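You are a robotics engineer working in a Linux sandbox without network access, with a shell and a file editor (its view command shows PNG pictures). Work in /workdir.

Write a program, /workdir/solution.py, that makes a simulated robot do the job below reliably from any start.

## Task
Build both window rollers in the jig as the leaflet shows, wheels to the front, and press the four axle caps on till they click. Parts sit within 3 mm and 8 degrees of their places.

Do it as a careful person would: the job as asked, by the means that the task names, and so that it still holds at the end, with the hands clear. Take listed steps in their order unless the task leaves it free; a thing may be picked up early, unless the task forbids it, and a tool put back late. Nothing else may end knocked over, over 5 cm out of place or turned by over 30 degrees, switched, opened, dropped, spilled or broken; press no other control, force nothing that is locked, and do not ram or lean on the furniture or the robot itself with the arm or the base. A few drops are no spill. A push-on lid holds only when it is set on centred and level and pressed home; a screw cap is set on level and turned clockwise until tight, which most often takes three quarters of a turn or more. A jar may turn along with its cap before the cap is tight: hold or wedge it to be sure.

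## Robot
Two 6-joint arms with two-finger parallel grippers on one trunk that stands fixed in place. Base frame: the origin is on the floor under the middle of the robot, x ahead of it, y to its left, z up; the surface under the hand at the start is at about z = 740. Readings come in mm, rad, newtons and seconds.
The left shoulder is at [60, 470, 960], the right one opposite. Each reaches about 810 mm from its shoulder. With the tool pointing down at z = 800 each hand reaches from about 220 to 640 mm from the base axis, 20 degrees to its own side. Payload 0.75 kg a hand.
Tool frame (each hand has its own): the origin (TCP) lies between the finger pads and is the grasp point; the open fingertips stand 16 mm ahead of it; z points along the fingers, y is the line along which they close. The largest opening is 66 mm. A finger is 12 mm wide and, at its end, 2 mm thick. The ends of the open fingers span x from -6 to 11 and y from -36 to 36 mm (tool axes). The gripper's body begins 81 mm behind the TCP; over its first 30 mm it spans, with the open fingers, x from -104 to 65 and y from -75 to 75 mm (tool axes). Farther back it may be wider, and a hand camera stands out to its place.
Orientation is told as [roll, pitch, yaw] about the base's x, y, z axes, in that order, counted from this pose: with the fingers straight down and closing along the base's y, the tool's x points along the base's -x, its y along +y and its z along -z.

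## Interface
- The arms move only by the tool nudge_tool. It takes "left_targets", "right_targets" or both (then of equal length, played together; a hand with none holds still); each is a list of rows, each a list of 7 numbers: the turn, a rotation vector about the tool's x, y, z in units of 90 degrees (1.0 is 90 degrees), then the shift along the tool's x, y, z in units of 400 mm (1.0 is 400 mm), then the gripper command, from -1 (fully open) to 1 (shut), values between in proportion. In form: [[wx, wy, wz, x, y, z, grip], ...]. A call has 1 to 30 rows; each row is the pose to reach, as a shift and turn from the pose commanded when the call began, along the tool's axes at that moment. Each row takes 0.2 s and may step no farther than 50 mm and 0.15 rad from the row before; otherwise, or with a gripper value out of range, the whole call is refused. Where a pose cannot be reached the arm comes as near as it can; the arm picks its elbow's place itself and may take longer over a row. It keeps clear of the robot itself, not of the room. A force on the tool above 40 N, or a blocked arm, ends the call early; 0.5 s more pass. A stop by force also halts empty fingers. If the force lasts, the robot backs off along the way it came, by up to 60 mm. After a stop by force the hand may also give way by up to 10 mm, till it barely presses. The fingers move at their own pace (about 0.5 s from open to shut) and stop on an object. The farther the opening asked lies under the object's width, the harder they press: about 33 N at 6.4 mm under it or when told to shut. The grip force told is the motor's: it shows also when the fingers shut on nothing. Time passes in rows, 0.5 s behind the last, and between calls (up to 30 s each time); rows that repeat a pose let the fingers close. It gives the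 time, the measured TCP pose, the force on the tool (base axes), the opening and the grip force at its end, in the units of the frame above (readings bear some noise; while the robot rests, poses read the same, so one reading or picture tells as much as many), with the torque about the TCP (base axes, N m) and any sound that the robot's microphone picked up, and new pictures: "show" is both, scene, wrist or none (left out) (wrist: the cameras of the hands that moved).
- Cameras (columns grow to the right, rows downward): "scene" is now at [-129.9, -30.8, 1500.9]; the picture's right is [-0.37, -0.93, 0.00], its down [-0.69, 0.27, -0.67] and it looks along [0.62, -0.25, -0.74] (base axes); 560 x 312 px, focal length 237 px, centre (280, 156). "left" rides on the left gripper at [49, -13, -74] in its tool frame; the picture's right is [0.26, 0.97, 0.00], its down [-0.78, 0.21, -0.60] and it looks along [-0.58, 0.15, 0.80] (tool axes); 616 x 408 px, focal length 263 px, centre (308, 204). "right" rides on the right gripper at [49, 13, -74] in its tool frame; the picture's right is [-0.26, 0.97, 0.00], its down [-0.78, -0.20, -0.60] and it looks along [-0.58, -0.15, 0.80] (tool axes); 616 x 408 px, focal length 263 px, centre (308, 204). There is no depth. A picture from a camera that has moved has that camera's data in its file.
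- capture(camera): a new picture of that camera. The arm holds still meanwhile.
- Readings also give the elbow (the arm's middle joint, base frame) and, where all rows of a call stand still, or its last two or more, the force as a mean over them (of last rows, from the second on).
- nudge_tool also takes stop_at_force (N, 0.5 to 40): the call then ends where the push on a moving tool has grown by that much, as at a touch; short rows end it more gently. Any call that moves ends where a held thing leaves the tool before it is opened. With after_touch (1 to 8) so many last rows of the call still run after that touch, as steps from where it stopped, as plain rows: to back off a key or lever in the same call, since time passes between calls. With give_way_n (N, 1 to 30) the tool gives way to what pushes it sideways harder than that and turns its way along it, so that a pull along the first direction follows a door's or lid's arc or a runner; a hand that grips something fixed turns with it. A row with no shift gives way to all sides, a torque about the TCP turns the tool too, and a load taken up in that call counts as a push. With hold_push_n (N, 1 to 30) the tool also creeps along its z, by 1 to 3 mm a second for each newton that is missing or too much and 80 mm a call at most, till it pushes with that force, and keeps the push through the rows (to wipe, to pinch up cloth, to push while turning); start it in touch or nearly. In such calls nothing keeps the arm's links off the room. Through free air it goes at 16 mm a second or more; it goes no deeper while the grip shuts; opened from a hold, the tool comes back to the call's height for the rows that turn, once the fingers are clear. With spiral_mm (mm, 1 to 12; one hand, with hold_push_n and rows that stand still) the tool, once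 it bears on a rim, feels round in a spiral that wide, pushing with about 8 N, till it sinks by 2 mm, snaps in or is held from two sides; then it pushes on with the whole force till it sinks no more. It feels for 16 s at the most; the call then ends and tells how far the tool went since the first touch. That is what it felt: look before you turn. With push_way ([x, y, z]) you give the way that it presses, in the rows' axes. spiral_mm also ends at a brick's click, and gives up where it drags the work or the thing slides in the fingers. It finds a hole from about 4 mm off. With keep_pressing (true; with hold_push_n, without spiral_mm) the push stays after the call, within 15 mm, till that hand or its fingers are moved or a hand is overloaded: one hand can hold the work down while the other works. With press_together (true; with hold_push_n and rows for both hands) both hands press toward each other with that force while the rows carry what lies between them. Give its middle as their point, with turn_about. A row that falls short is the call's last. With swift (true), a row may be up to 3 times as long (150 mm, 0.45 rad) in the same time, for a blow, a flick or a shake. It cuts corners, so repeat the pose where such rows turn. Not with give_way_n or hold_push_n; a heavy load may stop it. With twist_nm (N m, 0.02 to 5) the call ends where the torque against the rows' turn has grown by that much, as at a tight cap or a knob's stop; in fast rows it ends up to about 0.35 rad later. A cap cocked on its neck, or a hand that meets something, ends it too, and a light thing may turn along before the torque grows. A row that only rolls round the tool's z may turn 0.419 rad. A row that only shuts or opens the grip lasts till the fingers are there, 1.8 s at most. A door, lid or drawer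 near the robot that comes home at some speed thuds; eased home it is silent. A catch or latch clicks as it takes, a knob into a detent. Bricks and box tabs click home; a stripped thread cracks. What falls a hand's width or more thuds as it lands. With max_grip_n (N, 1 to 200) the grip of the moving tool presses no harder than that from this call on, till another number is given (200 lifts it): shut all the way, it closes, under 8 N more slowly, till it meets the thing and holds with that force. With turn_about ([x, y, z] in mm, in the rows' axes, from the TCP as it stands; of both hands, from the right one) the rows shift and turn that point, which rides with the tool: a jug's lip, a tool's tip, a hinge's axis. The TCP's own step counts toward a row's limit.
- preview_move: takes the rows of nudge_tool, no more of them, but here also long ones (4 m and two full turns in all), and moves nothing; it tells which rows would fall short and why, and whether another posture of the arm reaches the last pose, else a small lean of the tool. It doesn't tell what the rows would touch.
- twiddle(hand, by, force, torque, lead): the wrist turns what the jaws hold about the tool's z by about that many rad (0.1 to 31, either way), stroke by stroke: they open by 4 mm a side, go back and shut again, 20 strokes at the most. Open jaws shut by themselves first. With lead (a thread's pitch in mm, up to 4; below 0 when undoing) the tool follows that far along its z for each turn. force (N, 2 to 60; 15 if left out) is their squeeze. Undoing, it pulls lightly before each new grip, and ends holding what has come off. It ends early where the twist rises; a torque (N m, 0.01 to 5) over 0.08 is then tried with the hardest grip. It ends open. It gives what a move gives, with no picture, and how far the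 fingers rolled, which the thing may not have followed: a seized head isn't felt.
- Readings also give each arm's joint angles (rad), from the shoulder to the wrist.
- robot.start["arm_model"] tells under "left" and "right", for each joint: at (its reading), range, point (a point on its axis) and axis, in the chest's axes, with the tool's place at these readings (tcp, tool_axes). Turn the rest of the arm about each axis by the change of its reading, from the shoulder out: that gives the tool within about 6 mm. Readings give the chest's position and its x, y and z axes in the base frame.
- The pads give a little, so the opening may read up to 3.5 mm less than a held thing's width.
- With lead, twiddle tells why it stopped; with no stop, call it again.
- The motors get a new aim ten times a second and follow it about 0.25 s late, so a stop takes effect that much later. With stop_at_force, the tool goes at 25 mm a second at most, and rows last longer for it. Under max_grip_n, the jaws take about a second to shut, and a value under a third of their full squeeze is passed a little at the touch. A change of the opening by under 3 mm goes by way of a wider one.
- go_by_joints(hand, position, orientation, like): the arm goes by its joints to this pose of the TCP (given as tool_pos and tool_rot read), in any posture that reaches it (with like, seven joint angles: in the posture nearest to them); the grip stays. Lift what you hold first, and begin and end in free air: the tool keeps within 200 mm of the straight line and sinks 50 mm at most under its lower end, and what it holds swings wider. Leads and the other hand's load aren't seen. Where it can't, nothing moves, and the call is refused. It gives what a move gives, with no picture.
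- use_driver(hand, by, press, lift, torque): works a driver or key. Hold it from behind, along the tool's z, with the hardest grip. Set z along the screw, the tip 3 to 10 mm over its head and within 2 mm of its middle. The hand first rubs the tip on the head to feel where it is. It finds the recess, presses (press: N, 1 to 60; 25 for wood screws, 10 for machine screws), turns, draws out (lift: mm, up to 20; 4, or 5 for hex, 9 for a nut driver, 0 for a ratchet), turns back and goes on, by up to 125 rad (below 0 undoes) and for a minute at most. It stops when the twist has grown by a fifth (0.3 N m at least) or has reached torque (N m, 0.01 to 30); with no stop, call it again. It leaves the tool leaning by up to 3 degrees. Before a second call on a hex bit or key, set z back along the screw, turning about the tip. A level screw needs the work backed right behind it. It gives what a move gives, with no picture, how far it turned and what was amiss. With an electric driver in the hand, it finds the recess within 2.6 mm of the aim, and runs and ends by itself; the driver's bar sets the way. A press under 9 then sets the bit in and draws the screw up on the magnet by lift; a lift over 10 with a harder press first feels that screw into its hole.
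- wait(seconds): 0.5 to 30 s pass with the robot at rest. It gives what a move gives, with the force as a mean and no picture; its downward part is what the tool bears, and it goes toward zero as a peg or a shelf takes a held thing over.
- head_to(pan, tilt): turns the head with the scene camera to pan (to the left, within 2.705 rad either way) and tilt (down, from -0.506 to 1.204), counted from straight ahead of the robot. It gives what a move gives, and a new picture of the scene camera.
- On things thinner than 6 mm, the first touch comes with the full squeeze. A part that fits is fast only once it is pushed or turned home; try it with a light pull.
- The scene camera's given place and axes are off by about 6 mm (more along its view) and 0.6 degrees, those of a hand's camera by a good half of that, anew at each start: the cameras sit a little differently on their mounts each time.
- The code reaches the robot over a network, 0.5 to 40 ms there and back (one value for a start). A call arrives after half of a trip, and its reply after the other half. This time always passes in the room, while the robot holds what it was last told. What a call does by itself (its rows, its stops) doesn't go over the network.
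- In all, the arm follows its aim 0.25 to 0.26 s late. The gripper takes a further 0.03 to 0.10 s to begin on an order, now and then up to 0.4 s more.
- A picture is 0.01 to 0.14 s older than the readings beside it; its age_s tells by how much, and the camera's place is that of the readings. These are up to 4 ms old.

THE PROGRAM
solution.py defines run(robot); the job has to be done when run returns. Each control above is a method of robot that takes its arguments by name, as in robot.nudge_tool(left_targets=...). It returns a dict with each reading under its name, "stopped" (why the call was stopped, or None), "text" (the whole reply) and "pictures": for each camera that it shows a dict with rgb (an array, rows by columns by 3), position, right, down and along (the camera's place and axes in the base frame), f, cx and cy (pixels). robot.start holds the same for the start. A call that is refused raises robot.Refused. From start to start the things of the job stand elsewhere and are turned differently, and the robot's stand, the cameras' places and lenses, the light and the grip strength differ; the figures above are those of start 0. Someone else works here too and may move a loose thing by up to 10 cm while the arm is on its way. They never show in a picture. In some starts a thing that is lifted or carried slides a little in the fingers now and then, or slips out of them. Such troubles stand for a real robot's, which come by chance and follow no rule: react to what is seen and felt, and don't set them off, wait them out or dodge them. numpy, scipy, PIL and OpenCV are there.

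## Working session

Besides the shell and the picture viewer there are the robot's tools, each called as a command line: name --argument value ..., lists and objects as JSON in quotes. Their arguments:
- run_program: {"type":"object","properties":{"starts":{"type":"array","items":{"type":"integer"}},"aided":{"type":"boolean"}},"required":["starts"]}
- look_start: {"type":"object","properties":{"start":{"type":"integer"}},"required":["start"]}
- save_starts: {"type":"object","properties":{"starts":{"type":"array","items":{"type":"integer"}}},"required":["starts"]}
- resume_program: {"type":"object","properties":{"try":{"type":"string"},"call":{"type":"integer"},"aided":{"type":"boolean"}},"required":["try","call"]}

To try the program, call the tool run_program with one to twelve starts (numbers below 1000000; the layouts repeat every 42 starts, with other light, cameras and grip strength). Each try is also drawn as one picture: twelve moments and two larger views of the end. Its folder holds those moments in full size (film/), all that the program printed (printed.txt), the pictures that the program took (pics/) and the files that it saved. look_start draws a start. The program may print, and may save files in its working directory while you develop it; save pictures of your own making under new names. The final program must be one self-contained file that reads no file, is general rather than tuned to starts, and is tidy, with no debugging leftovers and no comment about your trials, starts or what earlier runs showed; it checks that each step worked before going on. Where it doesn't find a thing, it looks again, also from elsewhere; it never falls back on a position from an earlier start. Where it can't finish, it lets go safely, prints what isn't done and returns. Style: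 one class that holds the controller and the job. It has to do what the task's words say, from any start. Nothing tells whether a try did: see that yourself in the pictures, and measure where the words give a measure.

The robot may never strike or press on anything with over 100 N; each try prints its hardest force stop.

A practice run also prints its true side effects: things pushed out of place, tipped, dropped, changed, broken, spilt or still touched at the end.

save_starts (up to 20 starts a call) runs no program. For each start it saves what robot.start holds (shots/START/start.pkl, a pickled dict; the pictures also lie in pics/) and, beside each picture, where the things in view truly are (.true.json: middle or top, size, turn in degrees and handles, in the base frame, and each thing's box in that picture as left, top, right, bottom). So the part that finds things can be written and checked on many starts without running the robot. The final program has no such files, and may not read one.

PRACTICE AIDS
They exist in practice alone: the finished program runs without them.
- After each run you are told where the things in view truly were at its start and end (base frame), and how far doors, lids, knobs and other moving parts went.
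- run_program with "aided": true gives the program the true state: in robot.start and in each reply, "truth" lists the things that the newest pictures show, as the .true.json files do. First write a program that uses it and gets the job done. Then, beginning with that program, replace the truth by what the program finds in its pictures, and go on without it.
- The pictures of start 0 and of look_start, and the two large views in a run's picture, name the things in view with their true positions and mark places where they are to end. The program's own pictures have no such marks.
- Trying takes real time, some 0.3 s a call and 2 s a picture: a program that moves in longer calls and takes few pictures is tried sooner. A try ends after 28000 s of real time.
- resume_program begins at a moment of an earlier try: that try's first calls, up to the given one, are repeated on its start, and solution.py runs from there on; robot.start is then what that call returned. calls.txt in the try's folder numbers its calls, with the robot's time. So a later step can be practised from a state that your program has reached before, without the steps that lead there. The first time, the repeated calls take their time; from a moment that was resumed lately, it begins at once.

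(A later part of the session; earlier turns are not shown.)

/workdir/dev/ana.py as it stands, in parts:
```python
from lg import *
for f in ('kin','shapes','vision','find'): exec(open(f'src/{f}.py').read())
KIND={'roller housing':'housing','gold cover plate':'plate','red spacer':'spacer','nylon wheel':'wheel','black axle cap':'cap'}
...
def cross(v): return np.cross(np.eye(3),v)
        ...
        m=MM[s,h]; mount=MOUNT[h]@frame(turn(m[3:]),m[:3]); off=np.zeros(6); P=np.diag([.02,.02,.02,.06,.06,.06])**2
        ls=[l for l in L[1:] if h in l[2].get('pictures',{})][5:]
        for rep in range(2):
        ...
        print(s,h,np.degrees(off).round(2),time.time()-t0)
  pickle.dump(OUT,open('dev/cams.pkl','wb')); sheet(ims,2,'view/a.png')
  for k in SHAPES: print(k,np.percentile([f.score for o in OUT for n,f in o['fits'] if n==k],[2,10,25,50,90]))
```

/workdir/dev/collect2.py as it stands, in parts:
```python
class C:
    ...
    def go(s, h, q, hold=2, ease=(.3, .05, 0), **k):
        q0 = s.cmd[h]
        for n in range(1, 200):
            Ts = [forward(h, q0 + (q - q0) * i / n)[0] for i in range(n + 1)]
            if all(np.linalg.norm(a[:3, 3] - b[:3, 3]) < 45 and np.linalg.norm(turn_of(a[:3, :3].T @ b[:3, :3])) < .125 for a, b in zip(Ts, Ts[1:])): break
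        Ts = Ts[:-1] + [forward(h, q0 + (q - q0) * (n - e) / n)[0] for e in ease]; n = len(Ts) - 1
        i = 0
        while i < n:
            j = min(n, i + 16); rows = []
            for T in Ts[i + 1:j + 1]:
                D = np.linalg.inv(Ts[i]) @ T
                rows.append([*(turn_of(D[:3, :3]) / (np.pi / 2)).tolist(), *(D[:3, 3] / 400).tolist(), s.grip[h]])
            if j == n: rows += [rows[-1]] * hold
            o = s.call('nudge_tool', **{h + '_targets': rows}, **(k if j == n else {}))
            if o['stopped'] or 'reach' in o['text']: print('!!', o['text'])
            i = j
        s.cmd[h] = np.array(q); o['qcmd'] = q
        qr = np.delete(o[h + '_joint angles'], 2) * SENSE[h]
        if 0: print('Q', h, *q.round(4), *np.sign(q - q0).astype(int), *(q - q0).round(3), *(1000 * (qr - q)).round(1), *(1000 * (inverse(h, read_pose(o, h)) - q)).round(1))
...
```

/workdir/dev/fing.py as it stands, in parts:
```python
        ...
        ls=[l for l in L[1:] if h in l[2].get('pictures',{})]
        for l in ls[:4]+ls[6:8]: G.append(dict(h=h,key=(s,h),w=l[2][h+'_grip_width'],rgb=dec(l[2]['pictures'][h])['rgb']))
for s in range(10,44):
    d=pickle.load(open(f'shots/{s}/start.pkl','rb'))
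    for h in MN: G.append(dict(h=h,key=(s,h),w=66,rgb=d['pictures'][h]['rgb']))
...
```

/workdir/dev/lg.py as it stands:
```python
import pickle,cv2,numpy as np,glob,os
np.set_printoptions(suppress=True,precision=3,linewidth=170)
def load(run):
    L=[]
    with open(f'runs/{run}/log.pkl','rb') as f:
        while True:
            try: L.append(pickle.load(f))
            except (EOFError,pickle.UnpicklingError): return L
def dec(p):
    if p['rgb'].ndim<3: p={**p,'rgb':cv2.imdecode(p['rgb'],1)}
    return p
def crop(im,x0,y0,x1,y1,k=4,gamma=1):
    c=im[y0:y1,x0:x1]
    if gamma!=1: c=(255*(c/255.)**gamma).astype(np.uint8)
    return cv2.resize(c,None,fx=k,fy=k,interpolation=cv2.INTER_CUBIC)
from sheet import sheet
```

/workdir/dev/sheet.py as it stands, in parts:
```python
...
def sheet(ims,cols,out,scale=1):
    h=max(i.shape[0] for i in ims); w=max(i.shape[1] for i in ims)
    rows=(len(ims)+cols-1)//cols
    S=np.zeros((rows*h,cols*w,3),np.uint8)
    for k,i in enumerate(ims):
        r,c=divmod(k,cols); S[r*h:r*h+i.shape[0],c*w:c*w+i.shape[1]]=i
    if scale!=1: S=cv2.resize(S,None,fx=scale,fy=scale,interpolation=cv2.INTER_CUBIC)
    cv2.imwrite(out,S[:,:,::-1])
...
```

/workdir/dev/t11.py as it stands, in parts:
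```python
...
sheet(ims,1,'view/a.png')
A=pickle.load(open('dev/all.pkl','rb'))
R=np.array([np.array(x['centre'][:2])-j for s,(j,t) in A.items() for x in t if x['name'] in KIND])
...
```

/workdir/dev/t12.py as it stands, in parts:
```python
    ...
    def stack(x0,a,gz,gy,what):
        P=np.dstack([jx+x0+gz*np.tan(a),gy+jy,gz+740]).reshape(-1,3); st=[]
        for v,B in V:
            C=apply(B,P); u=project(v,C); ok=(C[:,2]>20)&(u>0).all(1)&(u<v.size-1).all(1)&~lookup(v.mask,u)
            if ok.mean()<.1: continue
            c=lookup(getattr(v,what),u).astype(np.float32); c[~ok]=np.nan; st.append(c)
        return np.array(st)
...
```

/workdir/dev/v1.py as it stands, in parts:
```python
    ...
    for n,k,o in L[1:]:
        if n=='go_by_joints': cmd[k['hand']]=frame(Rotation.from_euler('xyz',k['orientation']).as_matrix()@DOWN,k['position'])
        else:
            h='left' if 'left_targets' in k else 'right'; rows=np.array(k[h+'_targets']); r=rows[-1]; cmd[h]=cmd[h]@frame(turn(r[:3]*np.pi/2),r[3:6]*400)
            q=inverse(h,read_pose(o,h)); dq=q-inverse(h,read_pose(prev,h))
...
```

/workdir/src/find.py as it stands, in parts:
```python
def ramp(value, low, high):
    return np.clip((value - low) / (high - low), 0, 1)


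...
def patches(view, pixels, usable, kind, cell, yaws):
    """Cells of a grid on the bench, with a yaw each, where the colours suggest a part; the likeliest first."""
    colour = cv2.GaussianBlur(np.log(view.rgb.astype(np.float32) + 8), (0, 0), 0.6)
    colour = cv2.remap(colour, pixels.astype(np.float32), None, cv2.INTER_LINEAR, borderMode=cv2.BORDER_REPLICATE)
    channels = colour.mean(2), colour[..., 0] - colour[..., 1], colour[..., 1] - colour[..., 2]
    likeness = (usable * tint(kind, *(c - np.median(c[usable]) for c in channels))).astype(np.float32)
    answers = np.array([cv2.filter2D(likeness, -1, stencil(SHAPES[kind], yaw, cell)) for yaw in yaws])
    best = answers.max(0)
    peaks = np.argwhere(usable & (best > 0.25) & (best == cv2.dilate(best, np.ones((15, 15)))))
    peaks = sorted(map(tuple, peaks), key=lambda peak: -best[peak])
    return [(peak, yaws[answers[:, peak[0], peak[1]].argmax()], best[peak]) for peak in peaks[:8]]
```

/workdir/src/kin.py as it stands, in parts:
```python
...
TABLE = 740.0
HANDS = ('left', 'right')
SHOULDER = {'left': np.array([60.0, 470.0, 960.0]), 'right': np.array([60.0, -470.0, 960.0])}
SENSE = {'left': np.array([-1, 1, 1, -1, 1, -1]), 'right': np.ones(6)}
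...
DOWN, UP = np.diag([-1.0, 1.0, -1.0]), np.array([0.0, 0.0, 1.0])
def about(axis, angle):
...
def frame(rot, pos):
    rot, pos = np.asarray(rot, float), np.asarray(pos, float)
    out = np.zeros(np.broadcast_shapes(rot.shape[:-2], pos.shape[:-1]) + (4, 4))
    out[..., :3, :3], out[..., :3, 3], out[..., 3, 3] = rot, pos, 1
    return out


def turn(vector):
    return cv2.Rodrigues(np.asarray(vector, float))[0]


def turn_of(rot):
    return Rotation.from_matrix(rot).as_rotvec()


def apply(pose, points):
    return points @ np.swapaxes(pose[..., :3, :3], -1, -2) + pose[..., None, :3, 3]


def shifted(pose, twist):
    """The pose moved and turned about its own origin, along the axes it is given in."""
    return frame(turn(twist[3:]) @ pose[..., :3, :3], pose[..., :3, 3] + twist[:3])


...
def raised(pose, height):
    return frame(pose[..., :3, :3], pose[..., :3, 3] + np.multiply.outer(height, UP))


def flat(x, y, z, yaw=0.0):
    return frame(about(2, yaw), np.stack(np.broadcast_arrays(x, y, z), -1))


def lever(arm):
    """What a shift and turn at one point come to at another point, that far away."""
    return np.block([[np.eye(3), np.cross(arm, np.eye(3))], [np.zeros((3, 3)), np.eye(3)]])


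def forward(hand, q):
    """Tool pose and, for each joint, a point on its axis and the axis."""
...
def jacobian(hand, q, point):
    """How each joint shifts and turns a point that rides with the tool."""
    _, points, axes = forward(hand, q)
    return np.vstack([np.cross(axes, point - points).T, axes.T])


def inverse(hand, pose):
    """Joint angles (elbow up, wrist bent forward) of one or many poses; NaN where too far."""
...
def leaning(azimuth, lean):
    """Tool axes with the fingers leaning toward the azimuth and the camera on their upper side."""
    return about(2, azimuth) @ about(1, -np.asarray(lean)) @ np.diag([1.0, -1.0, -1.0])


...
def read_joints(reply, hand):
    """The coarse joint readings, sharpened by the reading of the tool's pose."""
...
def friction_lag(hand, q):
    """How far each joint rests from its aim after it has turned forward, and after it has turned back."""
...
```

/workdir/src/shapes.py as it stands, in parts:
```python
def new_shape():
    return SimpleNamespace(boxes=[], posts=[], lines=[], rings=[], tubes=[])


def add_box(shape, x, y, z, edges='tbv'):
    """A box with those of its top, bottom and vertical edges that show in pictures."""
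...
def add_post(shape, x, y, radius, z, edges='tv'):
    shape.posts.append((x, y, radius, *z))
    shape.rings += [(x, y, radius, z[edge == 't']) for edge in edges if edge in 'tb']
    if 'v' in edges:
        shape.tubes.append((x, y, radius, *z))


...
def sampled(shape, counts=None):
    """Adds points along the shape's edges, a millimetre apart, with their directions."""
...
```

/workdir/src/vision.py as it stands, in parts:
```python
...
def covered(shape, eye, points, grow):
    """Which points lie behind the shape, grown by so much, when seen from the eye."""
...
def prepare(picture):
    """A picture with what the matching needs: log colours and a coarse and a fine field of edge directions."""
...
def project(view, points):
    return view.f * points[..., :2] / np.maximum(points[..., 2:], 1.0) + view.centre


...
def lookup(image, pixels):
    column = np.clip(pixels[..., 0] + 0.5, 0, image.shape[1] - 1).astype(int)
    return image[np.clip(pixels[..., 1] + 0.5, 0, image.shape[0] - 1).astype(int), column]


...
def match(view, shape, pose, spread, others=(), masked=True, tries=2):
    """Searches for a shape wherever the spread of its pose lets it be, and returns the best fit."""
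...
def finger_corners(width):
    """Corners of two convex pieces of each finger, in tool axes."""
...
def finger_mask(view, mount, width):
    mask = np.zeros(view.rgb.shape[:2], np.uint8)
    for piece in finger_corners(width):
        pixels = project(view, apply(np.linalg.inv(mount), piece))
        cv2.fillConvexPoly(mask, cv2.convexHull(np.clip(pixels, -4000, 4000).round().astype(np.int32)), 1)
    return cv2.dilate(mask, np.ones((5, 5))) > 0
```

```bash
cd /workdir; python3 - <<'E'
s=open('src/find.py').read()
a=s.index("    best = answers.max(0)")
s=s[:a]+'''    best, gap, found = answers.max(0) * usable, int(max(12, SHAPES[kind].radius / 3) / cell), []
    while len(found) < 8 and best.max() > 0.3:
        row, column = np.unravel_index(best.argmax(), best.shape)
        found.append(((row, column), yaws[answers[:, row, column].argmax()]))
        best[max(row - gap, 0):row + gap, max(column - gap, 0):column + gap] = 0
    return found
'''
open('src/find.py','w').write(s)
E
cat > src/plan.py <<'E'


def bench_shape():
    """What stands tall around the jig, in its axes: the leaning leaflets and the kit of the next work place."""
    shape = new_shape()
    for z in range(0, 290, 20):
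        for y in ((-300, 222), (395, 850)):
            add_box(shape, (96 + 0.36 * z, 260), y, (z, z + 20))
    for x, y in ((-45, 358), (-97, 443), (30, 426)):
        add_post(shape, x, y, 30, (0, 127))
    add_box(shape, (-225, -145), (412, 450), (0, 142))
    add_box(shape, (-240, 96), (470, 850), (0, 60))
    return sampled(shape)


def grips(x, y, low, touch, azimuths, width, opening, cost=0.0):
    """Ways to pinch a part at (x, y): the fingertips' middle at the height touch, their corners not under low."""
    ways = []
    for azimuth in np.radians(azimuths):
        for lean in np.radians([5, 15, 25, 33, 39, 43]):
            rot, middle = leaning(azimuth, lean), np.array([x, y, max(touch, low + 4.9 * np.sin(lean))])
            ways.append(SimpleNamespace(pose=frame(rot, middle - rot @ TIP), width=width, opening=opening,
                                        cost=cost + (lean - 0.4) ** 2))
    return ways


TIP = np.array([3.55, 0.0, 16.2])
BENCH, BENCH_AREA = bench_shape(), ((-242, 245), (-293, 410))
KINDS = {
    'housing': SimpleNamespace(
        on='jig', seats=[flat(x, 0, 16.5, -np.pi / 2) for x in (34, -34)], entry=7.4, release=0, turns=1,
        grips=grips(0, 12.75, 6.6, 9, (0, 180), 4.5, 13)
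        + grips(52.15, 0, 8.5, 10, (90, 270), 7.7, 14, 1.5) + grips(-52.15, 0, 8.5, 10, (90, 270), 7.7, 14, 1.5)),
    'wheel': SimpleNamespace(
        on='housing', seats=[flat(x, -7, 4.1) for x in (-31, 31)], entry=21.9, release=10.5, turns=24,
        grips=grips(0, 0, 1.8, 4.3, [0], 29.6, 40)),
    'spacer': SimpleNamespace(
        on='housing', seats=[flat(0, -3.2, 4.1)], entry=8.4, release=6, turns=2,
        grips=grips(0, 0, 5.3, 0, [0], 20.8, 31) + grips(0, 0, 5.3, 0, [90], 24.6, 35)
        + grips(0, 0, 5, 0, (49.8, 130.2), 32.2, 42, 1.5)),
    'plate': SimpleNamespace(
        on='housing', seats=[flat(0, 0, 14.6)], entry=11.4, release=0, turns=1,
        grips=grips(0, 4, 6.5, 9, (0, 180), 3.1, 14) + grips(0, 4, 7, 11, (90, 270), 24, 35, 0.5)
        + grips(0, 4, 7, 11, (78, 102, 258, 282), 24, 35, 1.0) + grips(0, 4, 7, 11, (69, 111, 249, 291), 23.5, 35, 2.0)),
    'cap': SimpleNamespace(
        on='housing', seats=[flat(x, -7, 16.9) for x in (-31, 31)], entry=9.1, release=0, turns=24,
        grips=grips(0, 0, 3, 5.5, [0], 13.9, 25)),
}


def finger_points(opening):
    """Points all over both fingers, in tool axes."""
    low, high = finger_corners(0)[:2].reshape(2, 2, 4, 3).transpose(1, 0, 2, 3)
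    cuts = [low[0] + share * (high[0] - low[0]) for share in (0, 0.08, 0.17, 0.28, 0.4, 0.6, 0.8, 1)] + [high[1]]
    points = np.concatenate([np.concatenate([cut, (cut + cut[[1, 3, 0, 2]]) / 2]) for cut in cuts])
    points = points + np.multiply.outer(opening, [[0, 0.5, 0]])
    return np.concatenate([points, points * [1, -1, 1]], -2)


def body_points(hand, q, tool):
    """Points on the gripper's rail, bracket, camera and wrist, and under the forearm."""
    own = [(x, y, z) for x, z in ((-25, -81), (25, -81), (-35, -111)) for y in np.linspace(-75, 75, 9)]
    own += [(x, y, z) for x, z in ((-104, -97), (-85, -94), (-65, -90), (65, -68), (80, -110)) for y in (-28, 0, 28)]
    own += [(x, y, z) for x, y in ((-38, 0), (38, 0), (0, -38), (0, 38)) for z in (-140, -170, -200, -230)]
    _, points, axes = forward(hand, q)
    forearm = [points[..., 3, :] + share * (points[..., 2, :] - points[..., 3, :]) + side * axes[..., 1, :] - 40 * UP
               for share in (0, 0.1, 0.2, 0.35) for side in (-25, 0, 25)]
    return np.concatenate([apply(tool, np.array(own, float)), np.stack(forearm, -2)], -2)


def relief(placed):
    """Maps of the height over the bench, with everything widened by 1, by 4 and by 11 mm."""
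    heights, pieces = np.zeros((1000, 1800), np.float32), []
    heights[:190] = 100
    for shape, pose in placed:
        pieces += [apply(pose, np.stack(np.meshgrid(*box.T), -1).reshape(-1, 3)) for box in shape.boxes]
        pieces += [apply(pose, np.array([(x + radius * np.cos(a), y + radius * np.sin(a), z)
                                         for a in np.arange(16) * np.pi / 8 for z in ends]))
                   for x, y, radius, *ends in shape.posts]
    for piece in sorted(pieces, key=lambda piece: piece[:, 2].max()):
        outline = cv2.convexHull((piece[:, 1::-1] + (900, 0)).round().astype(np.int32))
        cv2.fillConvexPoly(heights, outline, piece[:, 2].max() - TABLE)
    return [cv2.dilate(heights, cv2.getStructuringElement(cv2.MORPH_ELLIPSE, (size, size))) for size in (3, 9, 23)]


def clearance(heights, points):
    """How far the lowest of each set of points stays above a height map."""
    return (points[..., 2] - TABLE - lookup(heights, points[..., 1::-1] + (900, 0))).min(-1)


def awkwardness(q):
    """A cost for a posture, which grows toward the joints' limits and is endless beyond them."""
    within = ((q > (-2.6, -1.6, 0.43, -1.9, 0.28, -2.92)) & (q < (2.6, 1.16, 2.7, 1.9, 2.08, 2.92))).all(-1)
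    cost = 1.5 * ramp(-q[..., 2], -0.85, -0.43) ** 2 + ramp(-q[..., 4], -0.6, -0.28) ** 2 + 0.4 * q[..., 3] ** 2
    return np.where(within, cost + ramp(np.abs(q[..., 5]), 2.6, 2.92) + ramp(q[..., 4], 1.8, 2.08), np.inf)
E
cat > src/job.py <<'E'


SLACK = np.array([0.7, 0.7, 0.7, 0.0035, 0.0035, 0.0035])
ARM_SPREAD = np.r_[np.radians([1, 0.8, 0.8, 3, 2.5, 2.5]), 5, 4, 3, SLACK, 2.6, 2.6, 5, 0.005, 0.005, 0.005]
STIFFNESS = np.array([43.0, 265.0, 227.0, 10.0, 37.0, 10.4])
MOUNT = {hand: frame(Rotation.from_matrix([[side * 0.2559, -0.7757, -0.5769], [0.9667, side * 0.2053, side * 0.1528],
                                           [0, -0.5967, 0.8024]]).as_matrix(), [48.56, -side * 12.9, -73.5])
         for hand, side in zip(HANDS, (1, -1))}
WIDE, CARRY = 66.0, 72.0


class Mishap(Exception):
    """A step did not work out; the hand is to be freed and the step planned anew."""


class RollerBuilder:
    """Builds both rollers, with one Kalman filter over the arms' errors and the poses of all things."""

    def __init__(self, robot):
        self.robot, self.reading, self.heard = robot, robot.start, ''
        self.arms = [SimpleNamespace(name=hand, slot=slice(21 * k, 21 * k + 21), error=np.zeros(21), aim=None,
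                                     opening=WIDE, load=None, play=np.zeros((2, 6)), seen_from=np.zeros(6), parked=False)
                     for k, hand in enumerate(HANDS)]
        self.spread = np.diag(np.tile(ARM_SPREAD, 2) ** 2)
        self.things, self.jig = [], None

    # What is believed about the arms and the things.

    def joints(self, arm):
        return read_joints(self.reading, arm.name)

    def tool(self, arm, q=None):
        """Where the tool truly is at these joint readings."""
        pose = forward(arm.name, (self.joints(arm) if q is None else q) + arm.error[:6])[0]
        return shifted(pose, arm.error[9:15] + np.r_[arm.error[6:9], 0, 0, 0])

    def joints_for(self, arm, pose):
        return inverse(arm.name, shifted(pose, -arm.error[9:15] - np.r_[arm.error[6:9], 0, 0, 0])) - arm.error[:6]

    def mount(self, arm):
        return MOUNT[arm.name] @ frame(turn(arm.error[18:]), arm.error[15:18])

    def new_thing(self, kind, shape, pose, spread, holder=None):
        size = len(self.spread)
        self.spread = np.pad(self.spread, (0, 6))
        thing = SimpleNamespace(kind=kind, shape=shape, slot=slice(size, size + 6), seat=None, misses=0, score=0.0)
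        self.believe(thing, pose, spread, holder)
        return thing

    def believe(self, thing, pose, spread, holder=None):
        """Starts afresh with a thing's pose, which is in the tool's axes if it has a holder."""
        thing.pose, thing.holder = pose, holder
        self.spread[thing.slot] = self.spread[:, thing.slot] = 0
        self.loosen(thing, spread)

    def loosen(self, thing, spread):
        self.spread[thing.slot, thing.slot] += np.diag(np.square(spread))

    def expect(self, arm, thing):
        """A thing's pose in the camera's axes, and how it changes with everything that is uncertain."""
        slopes, own, eye = np.zeros((6, len(self.spread))), np.zeros((6, 21)), self.mount(arm)
        if not thing.holder:
            q, point = self.joints(arm), thing.pose[:3, 3]
            tool = self.tool(arm, q)
            eye = tool @ eye
            own[:, :15] = np.c_[jacobian(arm.name, q + arm.error[:6], point), np.eye(6, 3), lever(point - tool[:3, 3])]
        pose, back = np.linalg.inv(eye) @ thing.pose, np.kron(np.eye(2), eye[:3, :3].T)
        slopes[:, thing.slot], slopes[:, arm.slot] = back, -back @ own - np.pad(lever(pose[:3, 3]), ((0, 0), (15, 0)))
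        return pose, slopes

    def sight(self, arm, view, thing, least=0.38):
        """Matches a thing in a picture; the fit tells whether it is good."""
        pose, slopes = self.expect(arm, thing)
        spread = slopes @ self.spread @ slopes.T + np.diag(np.repeat([0.1, 0.0015], 3) ** 2)
        others = []
        for other in self.things:
            place = view.back @ other.pose if not other.holder else np.linalg.inv(self.mount(arm)) @ other.pose
            aside = np.linalg.norm(np.cross(place[:3, 3], pose[:3, 3])) / np.linalg.norm(pose[:3, 3])
            if other is not thing and other is not self.jig and aside < thing.shape.radius + other.shape.radius + 10:
                others.append((other.shape, place))
        fit = match(view, thing.shape, pose, spread, others, thing.kind != 'fingers')
        if fit:
            fit.slopes, fit.expected, fit.share = slopes, spread, len(fit.edges.own) / fit.edges.total
            fit.good = fit.score > least and fit.surprise < 6
        return fit

    def learn(self, fit):
        gain = self.spread @ fit.slopes.T @ np.linalg.inv(fit.expected)
        self.spread = self.spread - gain @ (fit.expected - fit.spread) @ gain.T
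        self.spread = (self.spread + self.spread.T) / 2
        step = gain @ fit.twist
        for arm in self.arms:
            arm.error = arm.error + step[arm.slot]
        for thing in self.things:
            thing.pose = shifted(thing.pose, step[thing.slot])

    def picture(self, arm):
        """A new picture of the hand's camera; what was learnt about the last posture alone fades."""
        self.drive(arm, [arm.aim], show='wrist')
        view, q = prepare(self.reading['pictures'][arm.name]), self.joints(arm)
        view.mask = finger_mask(view, self.mount(arm), self.reading[arm.name + '_grip_width'])
        kept = 0.99 * np.exp(-np.linalg.norm((q - arm.seen_from) * (2, 2, 2, 1, 1, 1)) / 1.5)
        slack = slice(arm.slot.start + 9, arm.slot.start + 15)
        arm.error[9:15] *= kept
        self.spread[slack] *= kept
        self.spread[:, slack] *= kept
        self.spread[slack, slack] += np.diag((1 - kept ** 2) * SLACK ** 2)
        arm.seen_from = q
        view.back = np.linalg.inv(self.tool(arm) @ self.mount(arm))
        return view

    def look(self, arm, view=None):
        """Matches all things near the camera, the large ones first, and looks for those that are missing."""
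        view = view or self.picture(arm)
        for thing in sorted(self.things, key=lambda thing: (bool(thing.holder), -thing.shape.radius)):
            thing.score = 0.0
            near = thing.holder or np.linalg.norm((view.back @ thing.pose)[:3, 3]) < (560 if thing is self.jig else 450)
            fit = near and self.sight(arm, view, thing)
            if fit and fit.good:
                self.learn(fit)
                thing.misses, thing.score = 0, fit.score
            elif fit and fit.share > 0.6:
                thing.misses += 1
        self.things = [thing for thing in self.things if thing.misses < 2 or not self.is_loose(thing)]
        view.back = np.linalg.inv(self.tool(arm) @ self.mount(arm))
        self.discover(arm, view, [kind for kind in KINDS if self.missing(kind)])
        return view

    def is_loose(self, thing):
        return thing is not self.jig and not thing.seat and not thing.holder

    def missing(self, kind):
        return sum(thing.kind == kind for thing in self.things) < (4 if kind in ('wheel', 'cap') else 2)

    def discover(self, arm, view, kinds, cell=1.5):
        """Adds the parts of these kinds that the picture shows where nothing was known to be."""
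        if not kinds:
            return
        (near, far), (right, left) = BENCH_AREA
        grid = np.moveaxis(np.mgrid[near:far:cell, right:left:cell, 5:6], 0, -1)[:, :, 0]
        places, eye = apply(self.jig.pose, grid), np.linalg.inv(view.back @ self.jig.pose)[:3, 3]
        points = apply(view.back, places)
        pixels = project(view, points)
        usable = (points[..., 2] > 20) & (pixels > 0).all(-1) & (pixels < view.size - 1).all(-1)
        usable &= ~lookup(view.mask, pixels) & (np.linalg.norm(points, axis=-1) < min(560, 2.2 * eye[2]))
        usable[usable] = ~covered(BENCH, eye, grid[usable], 0)
        for kind in kinds:
            usable &= lookup(self.reliefs()[1], places[..., 1::-1] + (900, 0)) == 0
            if usable.sum() < 1000:
                return
            turns, radius = KINDS[kind].turns, SHAPES[kind].radius
            yaws = np.arange(0, np.pi, max(0.13, 5 / radius)) if turns <= 2 else [0.0]
            for cell_at, yaw in patches(view, pixels, usable, kind, cell, yaws):
                self.try_part(arm, view, kind, flat(*places[cell_at][:2], TABLE, yaw))

    def try_part(self, arm, view, kind, pose):
        """Adds a part if the picture shows one near this pose, whichever way round it lies."""
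        turns, shape = KINDS[kind].turns, SHAPES[kind]
        spread = [3, 3, 0.1, 0.002, 0.002, 4 / shape.radius if turns <= 2 else 0.001]
        thing, tried = self.new_thing(kind, shape, pose, spread), []
        for yaw in {1: (0, np.pi), 2: (0, np.pi / 2)}.get(turns, [0]):
            thing.pose = pose @ flat(0, 0, 0, yaw)
            fit = self.sight(arm, view, thing, 0.53)
            if fit and fit.good and fit.share > 0.65:
                tried.append((fit, thing.pose))
        if not tried:
            self.spread = self.spread[:-6, :-6]
            return None
        fit, thing.pose = max(tried, key=lambda item: item[0].score)
        self.things.append(thing)
        self.learn(fit)
        thing.score = fit.score
        for other in self.things[:-1]:
            inside = (np.abs((np.linalg.inv(thing.pose) @ other.pose)[:2, 3]) < shape.points[:, :2].max(0)).all()
            if inside and self.is_loose(other):
                self.things.remove(other if other.shape.radius <= shape.radius else thing)
                break
        return thing

    def reliefs(self, without=None):
        placed = [(thing.shape, thing.pose) for thing in self.things if not thing.holder and thing is not without]
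        return relief(placed + [(BENCH, self.jig.pose if self.jig else flat(470, -100, TABLE))])

    # Moving the arms.

    def call(self, name, **arguments):
        self.reading = getattr(self.robot, name)(**arguments)
        self.heard += self.reading['text']

    def sync(self, arm, q):
        """Goes by the joints, after which the arm's aim is known exactly."""
        pose, like = forward(arm.name, q)[0], np.insert(q * SENSE[arm.name], 2, 0)
        self.call('go_by_joints', hand=arm.name, position=pose[:3, 3].tolist(), like=like.tolist(),
                  orientation=Rotation.from_matrix(pose[:3, :3] @ DOWN).as_euler('xyz').tolist())
        arm.aim = q

    def drive(self, arm, aims, **options):
        """Sends joint aims as rows."""
        for first in range(0, len(aims), 20):
            batch = np.array(aims[first:first + 20])
            steps = np.linalg.inv(forward(arm.name, arm.aim)[0]) @ forward(arm.name, batch)[0]
            rows = np.c_[turn_of(steps[:, :3, :3]) / (np.pi / 2), steps[:, :3, 3] / 400,
                         np.full(len(batch), 1 - 2 * arm.opening / WIDE)]
            self.call('nudge_tool', **{arm.name + '_targets': rows.tolist()}, **options)
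            arm.aim = batch[-1]
            if self.reading['stopped'] or 'out of reach' in self.reading['text']:
                arm.aim = self.joints(arm)
                raise Mishap('the %s arm was stopped: %s' % (arm.name, self.reading['stopped'] or 'out of reach'))

    def glide(self, arm, aims, pace=40.0):
        """Eases the aim along a path of joint aims, at up to pace millimetres a row."""
        aims = np.vstack([arm.aim, aims])
        poses = forward(arm.name, aims)[0]
        shifts = np.linalg.norm(np.diff(poses[:, :3, 3], axis=0), axis=1) / pace
        turns = np.linalg.norm(turn_of(poses[1:, :3, :3] @ np.swapaxes(poses[:-1, :3, :3], 1, 2)), axis=1) / 0.125
        length = np.r_[0, np.cumsum(np.max([shifts, turns, np.abs(np.diff(aims, axis=0)).max(1) / 0.2], 0) + 1e-9)]
        count = int(length[-1]) + 4
        speeds = np.minimum(1, 0.4 * np.arange(1, count + 1)) * np.r_[np.ones(count - 3), 0.6, 0.25, 0.05]
        marks = np.r_[np.cumsum(speeds) / speeds.sum(), 1] * length[-1]
        self.drive(arm, np.stack([np.interp(marks, length, column) for column in aims.T], 1))

    def follow(self, arm, path, pace=40.0, free=True):
        """Leads the joints' readings along a path, aiming past it by what friction holds back."""
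        ahead, back = friction_lag(arm.name, path[1:])
        ways, lag = np.diff(path, axis=0), path[0] - arm.aim
        lags = np.where(ways > 1e-6, ahead + arm.play[0], np.where(ways < -1e-6, back + arm.play[1], lag))
        self.glide(arm, np.stack([path[:-1] - lags, path[1:] - lags], 1).reshape(-1, 6), pace)
        if free:
            surprise = np.clip(self.joints(arm) - path[-1], -0.008, 0.008) * (0.8, 0.8, 0.8, 0.3, 0.3, 0.3)
            arm.play = np.clip(arm.play + surprise * [ways[-1] > 1e-6, ways[-1] < -1e-6], -0.02, 0.02)

    def slide(self, arm, point, goal, wrist=None, pace=15.0, free=True):
        """Takes a point of the tool straight to a goal with the three large joints, while the wrist goes to its angles."""
        q = self.joints(arm)
        start, path = apply(self.tool(arm, q), point[None])[0], [q]
        count = 1 + int(np.linalg.norm(goal - start) / 12)
        for share in np.arange(1, count + 1) / count:
            q = np.r_[q[:3], path[0][3:] + (0 if wrist is None else share * (wrist - path[0][3:]))]
            for _ in range(3):
                now = apply(self.tool(arm, q), point[None])[0]
                slopes = jacobian(arm.name, q + arm.error[:6], now)[:3, :3]
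                q = q + np.r_[np.linalg.solve(slopes, start + share * (goal - start) - now), 0, 0, 0]
            path.append(q)
        if not 0.3 < q[2] < 3:
            raise Mishap('the %s arm cannot reach' % arm.name)
        self.follow(arm, np.array(path), pace, free)

    def poise(self, arm, goal, height, point=TIP, level_at=None):
        """Brings the tool over a pose, turned so that it will have that pose's axes at the height level_at."""
        wrist = self.joints_for(arm, raised(goal, height if level_at is None else level_at))[3:]
        if not np.isfinite(wrist).all():
            raise Mishap('the %s arm cannot reach' % arm.name)
        self.slide(arm, point, apply(goal, point[None])[0] + height * UP, wrist)

    def rise(self, arm, height):
        """Lifts the fingertips straight to this height over the bench."""
        tool = self.tool(arm)
        tip = apply(tool, TIP[None])[0]
        lift = TABLE + height - tip[2]
        wrist = self.joints_for(arm, raised(tool, lift))[3:]
        if lift > 1:
            self.slide(arm, TIP, tip + lift * UP, wrist if np.isfinite(wrist).all() else None, free=False)

    def set_opening(self, arm, opening):
        arm.opening = min(opening, WIDE)
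        self.drive(arm, [arm.aim] * 3)
        return self.reading[arm.name + '_grip_width']

    def routes(self, arm, goal):
        """Joint paths to a posture, low ones first; those that keep a load level come before the others."""
        start, share = self.joints(arm), np.linspace(0, 1, 41)
        first, last = self.tool(arm, start), self.tool(arm, goal)
        swing = np.arctan2(last[1, 1], last[0, 1]) - np.arctan2(first[1, 1], first[0, 1])
        bump = np.minimum(1, 1.6 * np.sin(np.pi * share))
        for lift in (0, 30, 70, 130, 200):
            for angle in swing + np.array([0, -2, 2]) * np.pi:
                rest = turn_of(about(2, -angle) @ last[:3, :3] @ first[:3, :3].T)
                rots = about(2, share * angle) @ Rotation.from_rotvec(np.outer(share, rest)).as_matrix() @ first[:3, :3]
                line = first[:3, 3] + np.outer(share, last[:3, 3] - first[:3, 3])
                path = self.joints_for(arm, raised(frame(rots, line), lift * bump))
                if np.isfinite(awkwardness(path[1:-1])).all() and np.abs(np.diff(path, axis=0)).max() < 0.3:
                    yield path
            yield start + np.outer(share, goal - start) - np.outer(bump * lift / 550, [0, 1, 0, 0, 0, 0])

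    def fly(self, arm, goal):
        """Moves to a posture by the first route that is clear, after the other arm has made room."""
        for other in self.arms:
            if other is not arm and not other.parked and not arm.parked == 'soon':
                self.park(other)
        heights, best = self.reliefs()[2], (np.inf, None)
        own = finger_points(self.reading[arm.name + '_grip_width'])
        if arm.load:
            own = np.vstack([own, apply(arm.load.pose, arm.load.shape.points[::5])])
        for path in self.routes(arm, goal):
            tools = self.tool(arm, path)
            gaps = clearance(heights, np.concatenate([apply(tools, own), body_points(arm.name, path, tools)], 1))
            best = min(best, ((gaps < 10).sum(), path), key=lambda item: item[0])
            if not best[0]:
                break
        if best[0] > 5:
            raise Mishap('no clear way for the %s arm' % arm.name)
        arm.parked = False
        self.follow(arm, best[1])

    def park(self, arm):
        arm.parked = 'soon'
        self.fly(arm, self.rest_posture(arm))
        arm.parked = True

    def rest_posture(self, arm):
        side = np.sign(SHOULDER[arm.name][1])
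        return inverse(arm.name, frame(leaning(0, 0.2), [330, side * 470, 1030]))

    # Planning.

    def costs(self, arm, kind, poses, maps, seated=False):
        """For each pose of a part and each of its grips: the least cost over the part's symmetry, and that tool pose."""
        facts = KINDS[kind]
        spins = flat(0, 0, 0, np.arange(facts.turns) * 2 * np.pi / facts.turns)
        tools = poses[:, None, None] @ spins @ np.array([grip.pose for grip in facts.grips])[:, None]
        openings = np.array([grip.width + 5 if seated else grip.opening for grip in facts.grips])
        q = self.joints_for(arm, tools)
        cost = np.maximum(awkwardness(q), awkwardness(self.joints_for(arm, raised(tools, 60))))
        for some in np.array_split(np.argwhere(np.isfinite(cost)), 1 + cost.size // 8000):
            at = tuple(some.T)
            fingers = apply(tools[at], finger_points(openings[at[1]]))
            body = np.concatenate([body_points(arm.name, q[at], tools[at]),
                                   apply(raised(tools[at], 30), finger_points(WIDE)[::3])], 1)
            clear = (clearance(maps[0], fingers) > 0) & (clearance(maps[2], body) > 6)
            cost[at] += np.where(clear, 0.5 * (clearance(maps[1], fingers) < 0), np.inf)
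        best = cost.argmin(2)
        return cost.min(2), np.take_along_axis(tools, best[..., None, None, None], 2)[:, :, 0]

    def free_spots(self, part, maps):
        """Poses on the bench where a part can be put down to be taken anew."""
        turns = KINDS[part.kind].turns
        x, y, yaw = np.mgrid[-195:50:30, -225:260:30, 0:2 * np.pi / turns:np.pi / 6].reshape(3, -1)
        spots = self.jig.pose @ flat(x, y, 0, yaw)
        points = apply(spots, part.shape.points[::4] * (1, 1, 0))
        on_bench = (points[..., :2] - self.jig.pose[:2, 3] > np.array(BENCH_AREA)[:, 0] + 22).all((1, 2))
        return spots[on_bench & (clearance(maps[2], points) > -2)]

    def plan(self, kind, parts, seats):
        """The cheapest next move of a part: straight to a seat, or to a spot from which it can get there."""
        facts, maps, plans = KINDS[kind], self.reliefs(), []
        extra = np.array([grip.cost for grip in facts.grips])
        sources = np.array([part.pose for part in parts])
        goals = raised(np.array([seat.on.pose @ seat.pose for seat in seats]), facts.release)
        takes = [self.costs(arm, kind, sources, maps) for arm in self.arms]
        puts = [self.costs(arm, kind, goals, maps, True) for arm in self.arms]

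        def consider(cost, number, part, grip, tool, seat, goal):
            arm = self.arms[number]
            plans.append(SimpleNamespace(cost=cost + 0.3 * (arm.parked is True), arm=arm, part=parts[part], seat=seat,
                                         grip=facts.grips[grip], goal=goal, put=tool,
                                         take=np.linalg.inv(sources[part]) @ takes[number][1][part, grip]))

        for number in (0, 1):
            total = takes[number][0][:, None] + puts[number][0] + extra
            part, seat, grip = np.unravel_index(total.argmin(), total.shape)
            consider(total.min(), number, part, grip, puts[number][1][seat, grip], seats[seat], goals[seat])
        for part in range(len(parts)) if min(plan.cost for plan in plans) > 2.5 else ():
            maps = self.reliefs(parts[part])
            spots = self.free_spots(parts[part], maps)
            stops = [self.costs(arm, kind, spots, maps) for arm in self.arms]
            onward = np.min([(stop[0] + put[0].min(0) + extra).min(1) for stop, put in zip(stops, puts)], 0)
            for number in (0, 1):
                total = takes[number][0][part] + stops[number][0] + extra + np.minimum(onward, 20)[:, None] + 1.5
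                spot, grip = np.unravel_index(total.argmin(), total.shape)
                consider(total.min(), number, part, grip, stops[number][1][spot, grip], None, spots[spot])
        best = min(plans, key=lambda plan: plan.cost)
        if not np.isfinite(best.cost):
            raise Mishap('no way to take a %s' % kind)
        return best
E
cat > dev/plantest.py <<'E'
from ana import *
import sys,time
for f in ('plan','job'): exec(open(f'src/{f}.py').read())
A=pickle.load(open('dev/all.pkl','rb'))
for s in map(int,sys.argv[1:]):
    (jx,jy),T=A[s]; b=RollerBuilder(SimpleNamespace(start={})); t0=time.time(); out=[]
    b.jig=b.new_thing('jig',SHAPES['jig'],flat(jx,jy,740.),np.ones(6)); b.things=[b.jig]
    for t in T:
        if t['name'] in KIND: k=KIND[t['name']]; b.things.append(b.new_thing(k,SHAPES[k],flat(*t['centre'][:2],740.,np.radians(t['yaw'])),np.ones(6)))
    for kind,F in KINDS.items():
        seats=[SimpleNamespace(on=t,pose=p) for t in b.things if t.kind==F.on for p in F.seats]
        for it in range(10):
            parts=[t for t in b.things if t.kind==kind and not t.seat]
            if not seats or not parts: break
            try: p=b.plan(kind,parts,seats)
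            except Mishap as e: out.append('FAIL '+kind+str([(t.pose[:2,3]-(jx,jy)) for t in parts])); break
            gi=[g is p.grip for g in F.grips].index(True)
            out.append(f"{kind[:2]}{p.arm.name[0].upper()}{gi//6}.{gi%6}{'' if p.seat else '~'}:{p.cost:.1f}")
            p.part.pose=p.seat.on.pose@p.seat.pose if p.seat else p.goal; p.part.seat=p.seat
            seats=[x for x in seats if x is not p.seat]
            for a in b.arms: a.parked=a is not p.arm
    print(s,(jx,jy),len(b.things),f'{time.time()-t0:.0f}s',*out,flush=True)
E
timeout 550 python3 -W ignore dev/plantest.py 0 1 2 4 9 12
```

```text
0 (585, -54) 15 2s hoR2.1:2.1 hoL2.2~:6.4 hoR2.3:2.6 whR0.1:0.1 whR0.4:0.3 whL0.4:0.6 whL0.1~:1.9 whR0.4:0.7 spR0.3:0.3 spL1.2~:2.5 spR1.5:0.9 plR1.3:0.4 plR1.1~:2.8 plR5.4:1.3 caR0.2:0.0 caR0.2:0.1 caR0.3:0.1 caR0.5:0.4
1 (485, 46) 15 4s hoL0.1:0.6 hoL0.1~:3.6 hoL4.1:2.1 whL0.1:0.0 whL0.1:0.0 whL0.1:0.0 whL0.2:0.1 spL0.1:0.1 FAIL spacer[array([188., 263.])] plL1.3~:1.8 plL0.0:0.1 plR0.1~:1.9 plL0.2:0.4 caL0.1:0.0 caL0.1:0.1 caL0.3:0.2 caR0.3:0.4
2 (585, -4) 15 3s hoL4.3:2.4 hoL2.2~:24.5 hoL2.2~:23.6 hoL2.2~:23.6 hoL2.2~:23.6 hoL2.2~:23.6 hoL2.2~:23.6 hoL2.2~:23.6 hoL2.2~:23.6 hoL2.2~:23.6 whL0.1:0.0 whL0.2:0.1 whL0.2:0.3 whL0.4:0.3 spR1.4:0.8 spL1.0:1.3 plL5.2:1.1 plR9.3:2.5 caR0.2:0.0 caR0.4:0.3 caL0.4:0.7 caR0.1~:2.6 caL0.0:1.0
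4 (485, -54) 14 1s hoL0.3:0.9 hoL3.1~:5.2 hoR2.2:2.4 whR0.1:0.0 whR0.1:0.0 whL0.3:0.4 whL0.3:0.1 spL0.2:0.2 spR1.1:0.4 plR1.1:0.0 plR1.2:0.1 caR0.1:0.0 caR0.1:0.0 caR0.1:0.0
9 (535, -104) 15 1s hoR1.1:0.6 hoL0.1~:3.9 hoR2.1:2.4 whR0.2:0.1 whR0.3:0.2 whL0.4:0.5 whL0.1~:1.6 whR0.1:0.3 spR0.1:0.1 spR1.2:0.1 plR1.1:0.1 plR2.2:0.7 caR0.1:0.0 caR0.1:0.0 caR0.2:0.0 caR0.1:0.1
12 (585, 46) 14 7s hoL4.1:2.0 hoL4.0~:5.2 hoL4.3:2.1 whL0.2:0.0 whL0.3:0.1 whL0.3:0.2 whL0.5:0.5 spL1.2:0.2 spR1.1~:21.9 spR1.1~:21.5 spR1.1~:21.5 spR1.1~:21.5 spR1.1~:21.5 spR1.1~:21.5 spR1.1~:21.5 spR1.1~:21.5 spR1.1~:21.5 plR0.1~:1.9 plL0.3:0.7 plR0.1~:3.8 plL4.4:1.8 caL0.3:0.2 caR0.4:0.6 caR0.5:1.4
```

```bash
cd /workdir; cat > dev/t15.py <<'E'
from ana import *
A=pickle.load(open('dev/all.pkl','rb'))
print({t['name'] for s in A for t in A[s][1]})
ims=[]
for s in range(42):
    p=pickle.load(open(f'shots/{s}/start.pkl','rb'))['pictures']['scene']; jx,jy=A[s][0]
    gz,gy=np.meshgrid(np.arange(120,-20,-2.5),np.arange(480,-330,-2.5),indexing='ij')
    P=np.dstack([jx+98+gz*.364,gy+jy,gz+740])-p['position']; d=P@p['along']
    u=np.dstack([p['f']*(P@p['right'])/d+p['cx'],p['f']*(P@p['down'])/d+p['cy']]).astype(np.float32)-.5
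    im=cv2.remap(p['rgb'],u,None,cv2.INTER_CUBIC)
    for y in (400,220,-210): cv2.line(im,(int((480-y)/2.5),40),(int((480-y)/2.5),56),(0,255,255))
    cv2.putText(im,str(s),(2,12),0,.45,(0,255,0)); ims.append(im)
sheet(ims,4,'view/a.png')
E
timeout 100 python3 dev/t15.py
```

```text
{'roller leaflet', 'black axle cap', 'gold cover plate', 'swan neck spout', 'clear filter housing', 'roller housing', 'red spacer', 'nylon wheel'}
```

View /workdir/view/a.png

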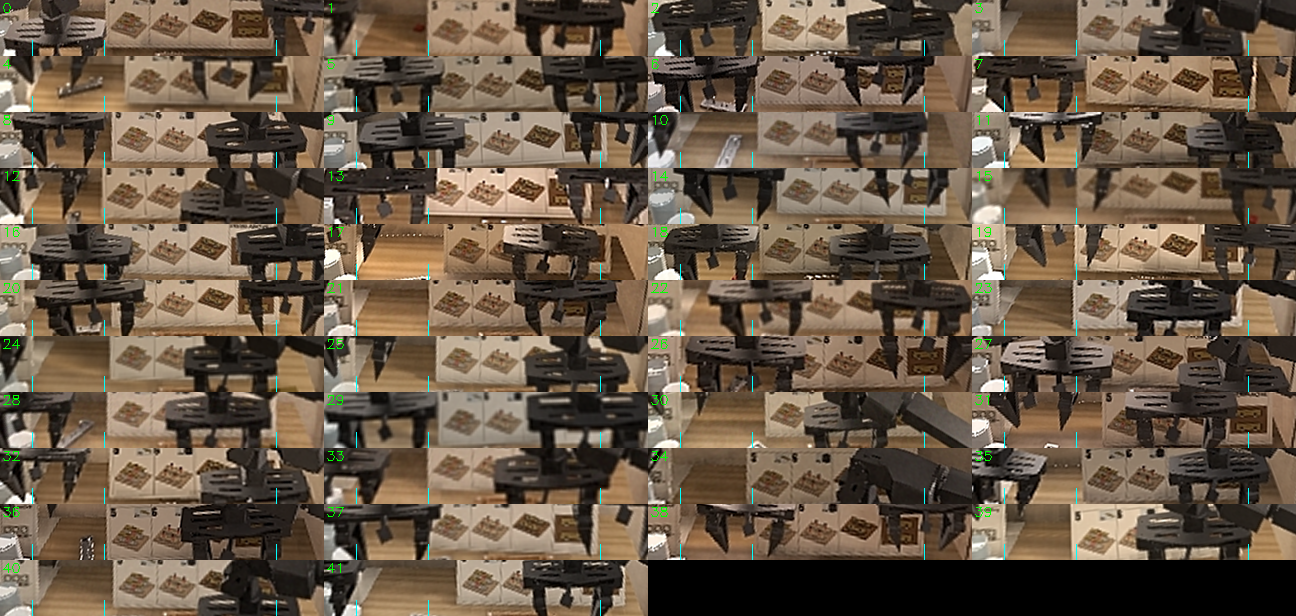

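```bash
cd /workdir; python3 - <<'E'
s=open('src/plan.py').read()
s=s.replace("""    for z in range(0, 290, 20):
        for y in ((-300, 222), (395, 850)):
            add_box(shape, (96 + 0.36 * z, 260), y, (z, z + 20))""","""    for z in range(0, 290, 6):
        for y in ((-300, 218), (400, 850)):
            add_box(shape, (98 + 0.36 * z, 260), y, (z, z + 6))""")
open('src/plan.py','w').write(s)
s=open('src/job.py').read()
s=s.replace("""            clear = (clearance(maps[0], fingers) > 0) & (clearance(maps[2], body) > 6)
            cost[at] += np.where(clear, 0.5 * (clearance(maps[1], fingers) < 0), np.inf)""","""            clear = (clearance(maps[0], fingers) > 0) & (clearance(maps[1], body) > 5)
            close = 0.5 * (clearance(maps[1], fingers) < 0) + 1.5 * (clearance(maps[2], body) < 9)
            cost[at] += np.where(clear, close, np.inf)""")
open('src/job.py','w').write(s)
E
cat > dev/t16.py <<'E'
from ana import *
for f in ('plan','job'): exec(open(f'src/{f}.py').read())
A=pickle.load(open('dev/all.pkl','rb'))
print([(s,np.array(t['centre'][:2])-A[s][0],t['size']) for s in A for t in A[s][1] if 'leaflet' in t['name']][:8])
J=flat(585,46,740.); H=[J@p for p in KINDS['housing'].seats]
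def why(kind,pose,placed,gs,seated,h='left'):
    maps=relief(placed+[(BENCH,J)])
    for gi in gs:
      for k in range(min(2,KINDS[kind].turns)):
        g=KINDS[kind].grips[gi]; T=pose@flat(0,0,0,k*np.pi)@g.pose; q=inverse(h,T); 
        if not np.isfinite(q).all(): continue
        P=finger_points(g.width+5 if seated else g.opening); f=apply(T,P); b=body_points(h,q,T); i=clearance(maps[0],f[:,None]).argmin()
        print(kind,gi//6,gi%6,q.round(2),awkwardness(q).round(2),clearance(maps[0],f).round(1),P[i].round(1),clearance(maps[1],b).round(1))
pl=[(SHAPES['jig'],J)]+[(SHAPES['housing'],p) for p in H]+[(SHAPES['wheel'],p@w) for p in H for w in KINDS['wheel'].seats]
why('spacer',raised(H[0]@KINDS['spacer'].seats[0],6),pl,range(24),True)
P=flat(420,100,740.,-np.pi/2); why('housing',P,[(SHAPES['housing'],P)],range(36),False)
E
timeout 100 python3 -W ignore dev/t16.py
```

```text
[(14, array([162., -36.]), [420.0, 145.0, 287.0]), (19, array([169.,  18.]), [420.0, 145.0, 287.0]), (20, array([170., -25.]), [420.0, 145.0, 287.0]), (22, array([172.,   0.]), [420.0, 145.0, 287.0])]
spacer 1 4 [-0.79  1.22  0.57  0.6   0.92  2.08] inf 2.0 [-1.4 14.8 16.2] 55.3
spacer 1 5 [-0.81  1.18  0.69  0.72  0.84  1.96] inf 2.0 [-1.4 14.8 16.2] 44.7
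spacer 2 2 [-0.64  1.3   0.32 -0.03  1.09 -3.08] inf 2.6 [  3.6 -20.6  16.2] 78.6
spacer 2 3 [-0.64  1.09  0.8  -0.05  0.68 -3.05] inf 3.2 [  3.6 -20.6  16.2] 58.2
spacer 2 4 [-0.64  1.03  0.97 -0.09  0.47 -3.02] inf -1.1 [ -7.4 -20.   -0.7] 55.0
spacer 2 5 [-0.64  1.    1.06 -0.13  0.33 -2.97] inf -2.2 [ -7.4 -20.   -0.7] 44.4
housing 0 0 [-0.75  0.8   1.34 -0.08  0.94 -2.28] 0.0 4.5 [-1.4  6.5 16.2] 77.8
housing 0 1 [-0.69  0.75  1.48 -0.29  0.77 -2.07] 0.03 3.6 [-1.4  6.5 16.2] 80.9
housing 0 2 [-0.64  0.72  1.59 -0.6   0.65 -1.76] 0.14 2.8 [-1.4  6.5 16.2] 66.1
housing 0 3 [-0.59  0.72  1.67 -0.9   0.61 -1.44] 0.33 2.5 [-1.4  6.5 16.2] 45.6
housing 0 4 [-0.56  0.73  1.71 -1.13  0.63 -1.2 ] 0.51 -4.9 [-10.3  19.3  -9.1] 30.0
housing 0 5 [-0.53  0.74  1.73 -1.27  0.66 -1.05] 0.65 -6.5 [-10.3  19.3  -9.1] 19.4
housing 1 0 [-0.81  0.91  1.13  0.07  1.17  0.73] 0.0 4.5 [-1.4 -6.5 16.2] 77.8
housing 1 1 [-0.86  1.03  0.9   0.17  1.41  0.67] 0.01 3.6 [-1.4 -6.5 16.2] 80.9
housing 1 2 [-0.89  1.22  0.56  0.27  1.7   0.67] inf 2.8 [-1.4 -6.5 16.2] 66.1
housing 2 0 [-0.9   0.9   1.13  0.08  1.05  2.21] 0.0 5.5 [-1.4 -7.  16.2] 94.1
housing 2 1 [-0.95  0.84  1.28  0.28  0.88  2.03] 0.03 4.6 [-1.4 -7.  16.2] 83.9
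housing 2 2 [-1.01  0.81  1.4   0.54  0.76  1.77] 0.12 4.4 [-1.4 -7.  16.2] 67.7
housing 2 3 [-1.05  0.8   1.47  0.8   0.72  1.51] 0.25 4.4 [-1.4 -7.  16.2] 47.5
housing 2 4 [-1.09  0.81  1.52  0.99  0.73  1.31] 0.39 4.4 [-1.4 -7.  16.2] 31.9
housing 2 5 [-1.11  0.82  1.54  1.12  0.75  1.19] 0.5 4.4 [-1.4 -7.  16.2] 21.3
housing 3 0 [-0.83  1.02  0.89 -0.07  1.29 -0.81] 0.0 5.5 [-1.4  7.  16.2] 83.2
housing 3 1 [-0.79  1.19  0.57 -0.18  1.56 -0.77] inf 0.4 [-3.9  7.6  9. ] 91.5
housing 4 0 [-0.76  0.67  1.59  0.08  0.81  2.33] 0.0 5.5 [-1.4  7.  16.2] 94.1
housing 4 1 [-0.81  0.63  1.72  0.32  0.64  2.08] 0.04 4.6 [-1.4  7.  16.2] 83.9
housing 4 2 [-0.87  0.6   1.83  0.7   0.52  1.68] 0.25 4.4 [-1.4  7.  16.2] 67.7
housing 4 3 [-0.93  0.61  1.9   1.08  0.52  1.28] 0.54 4.4 [-1.4  7.  16.2] 47.5
housing 4 4 [-0.96  0.62  1.94  1.34  0.56  1.  ] 0.73 4.4 [-1.4  7.  16.2] 31.9
housing 4 5 [-0.99  0.64  1.96  1.48  0.61  0.85] 0.87 4.4 [-1.4  7.  16.2] 21.3
housing 5 0 [-0.69  0.76  1.41 -0.06  1.03 -0.66] 0.0 5.5 [-1.4 -7.  16.2] 83.2
housing 5 1 [-0.65  0.87  1.23 -0.17  1.26 -0.58] 0.01 0.4 [-3.9 -7.6  9. ] 91.5
housing 5 2 [-0.61  0.99  1.02 -0.25  1.49 -0.55] 0.02 -0.7 [-3.9 -7.6  9. ] 67.7
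housing 5 3 [-0.58  1.12  0.82 -0.31  1.7  -0.55] 0.05 -1.5 [-3.9 -7.6  9. ] 47.5
housing 5 4 [-0.57  1.24  0.61 -0.36  1.87 -0.57] inf -2.2 [-3.9 -7.6  9. ] 31.9
housing 5 5 [-0.56  1.37  0.39 -0.41  2.02 -0.62] inf -2.6 [-3.9 -7.6  9. ] 21.3
```

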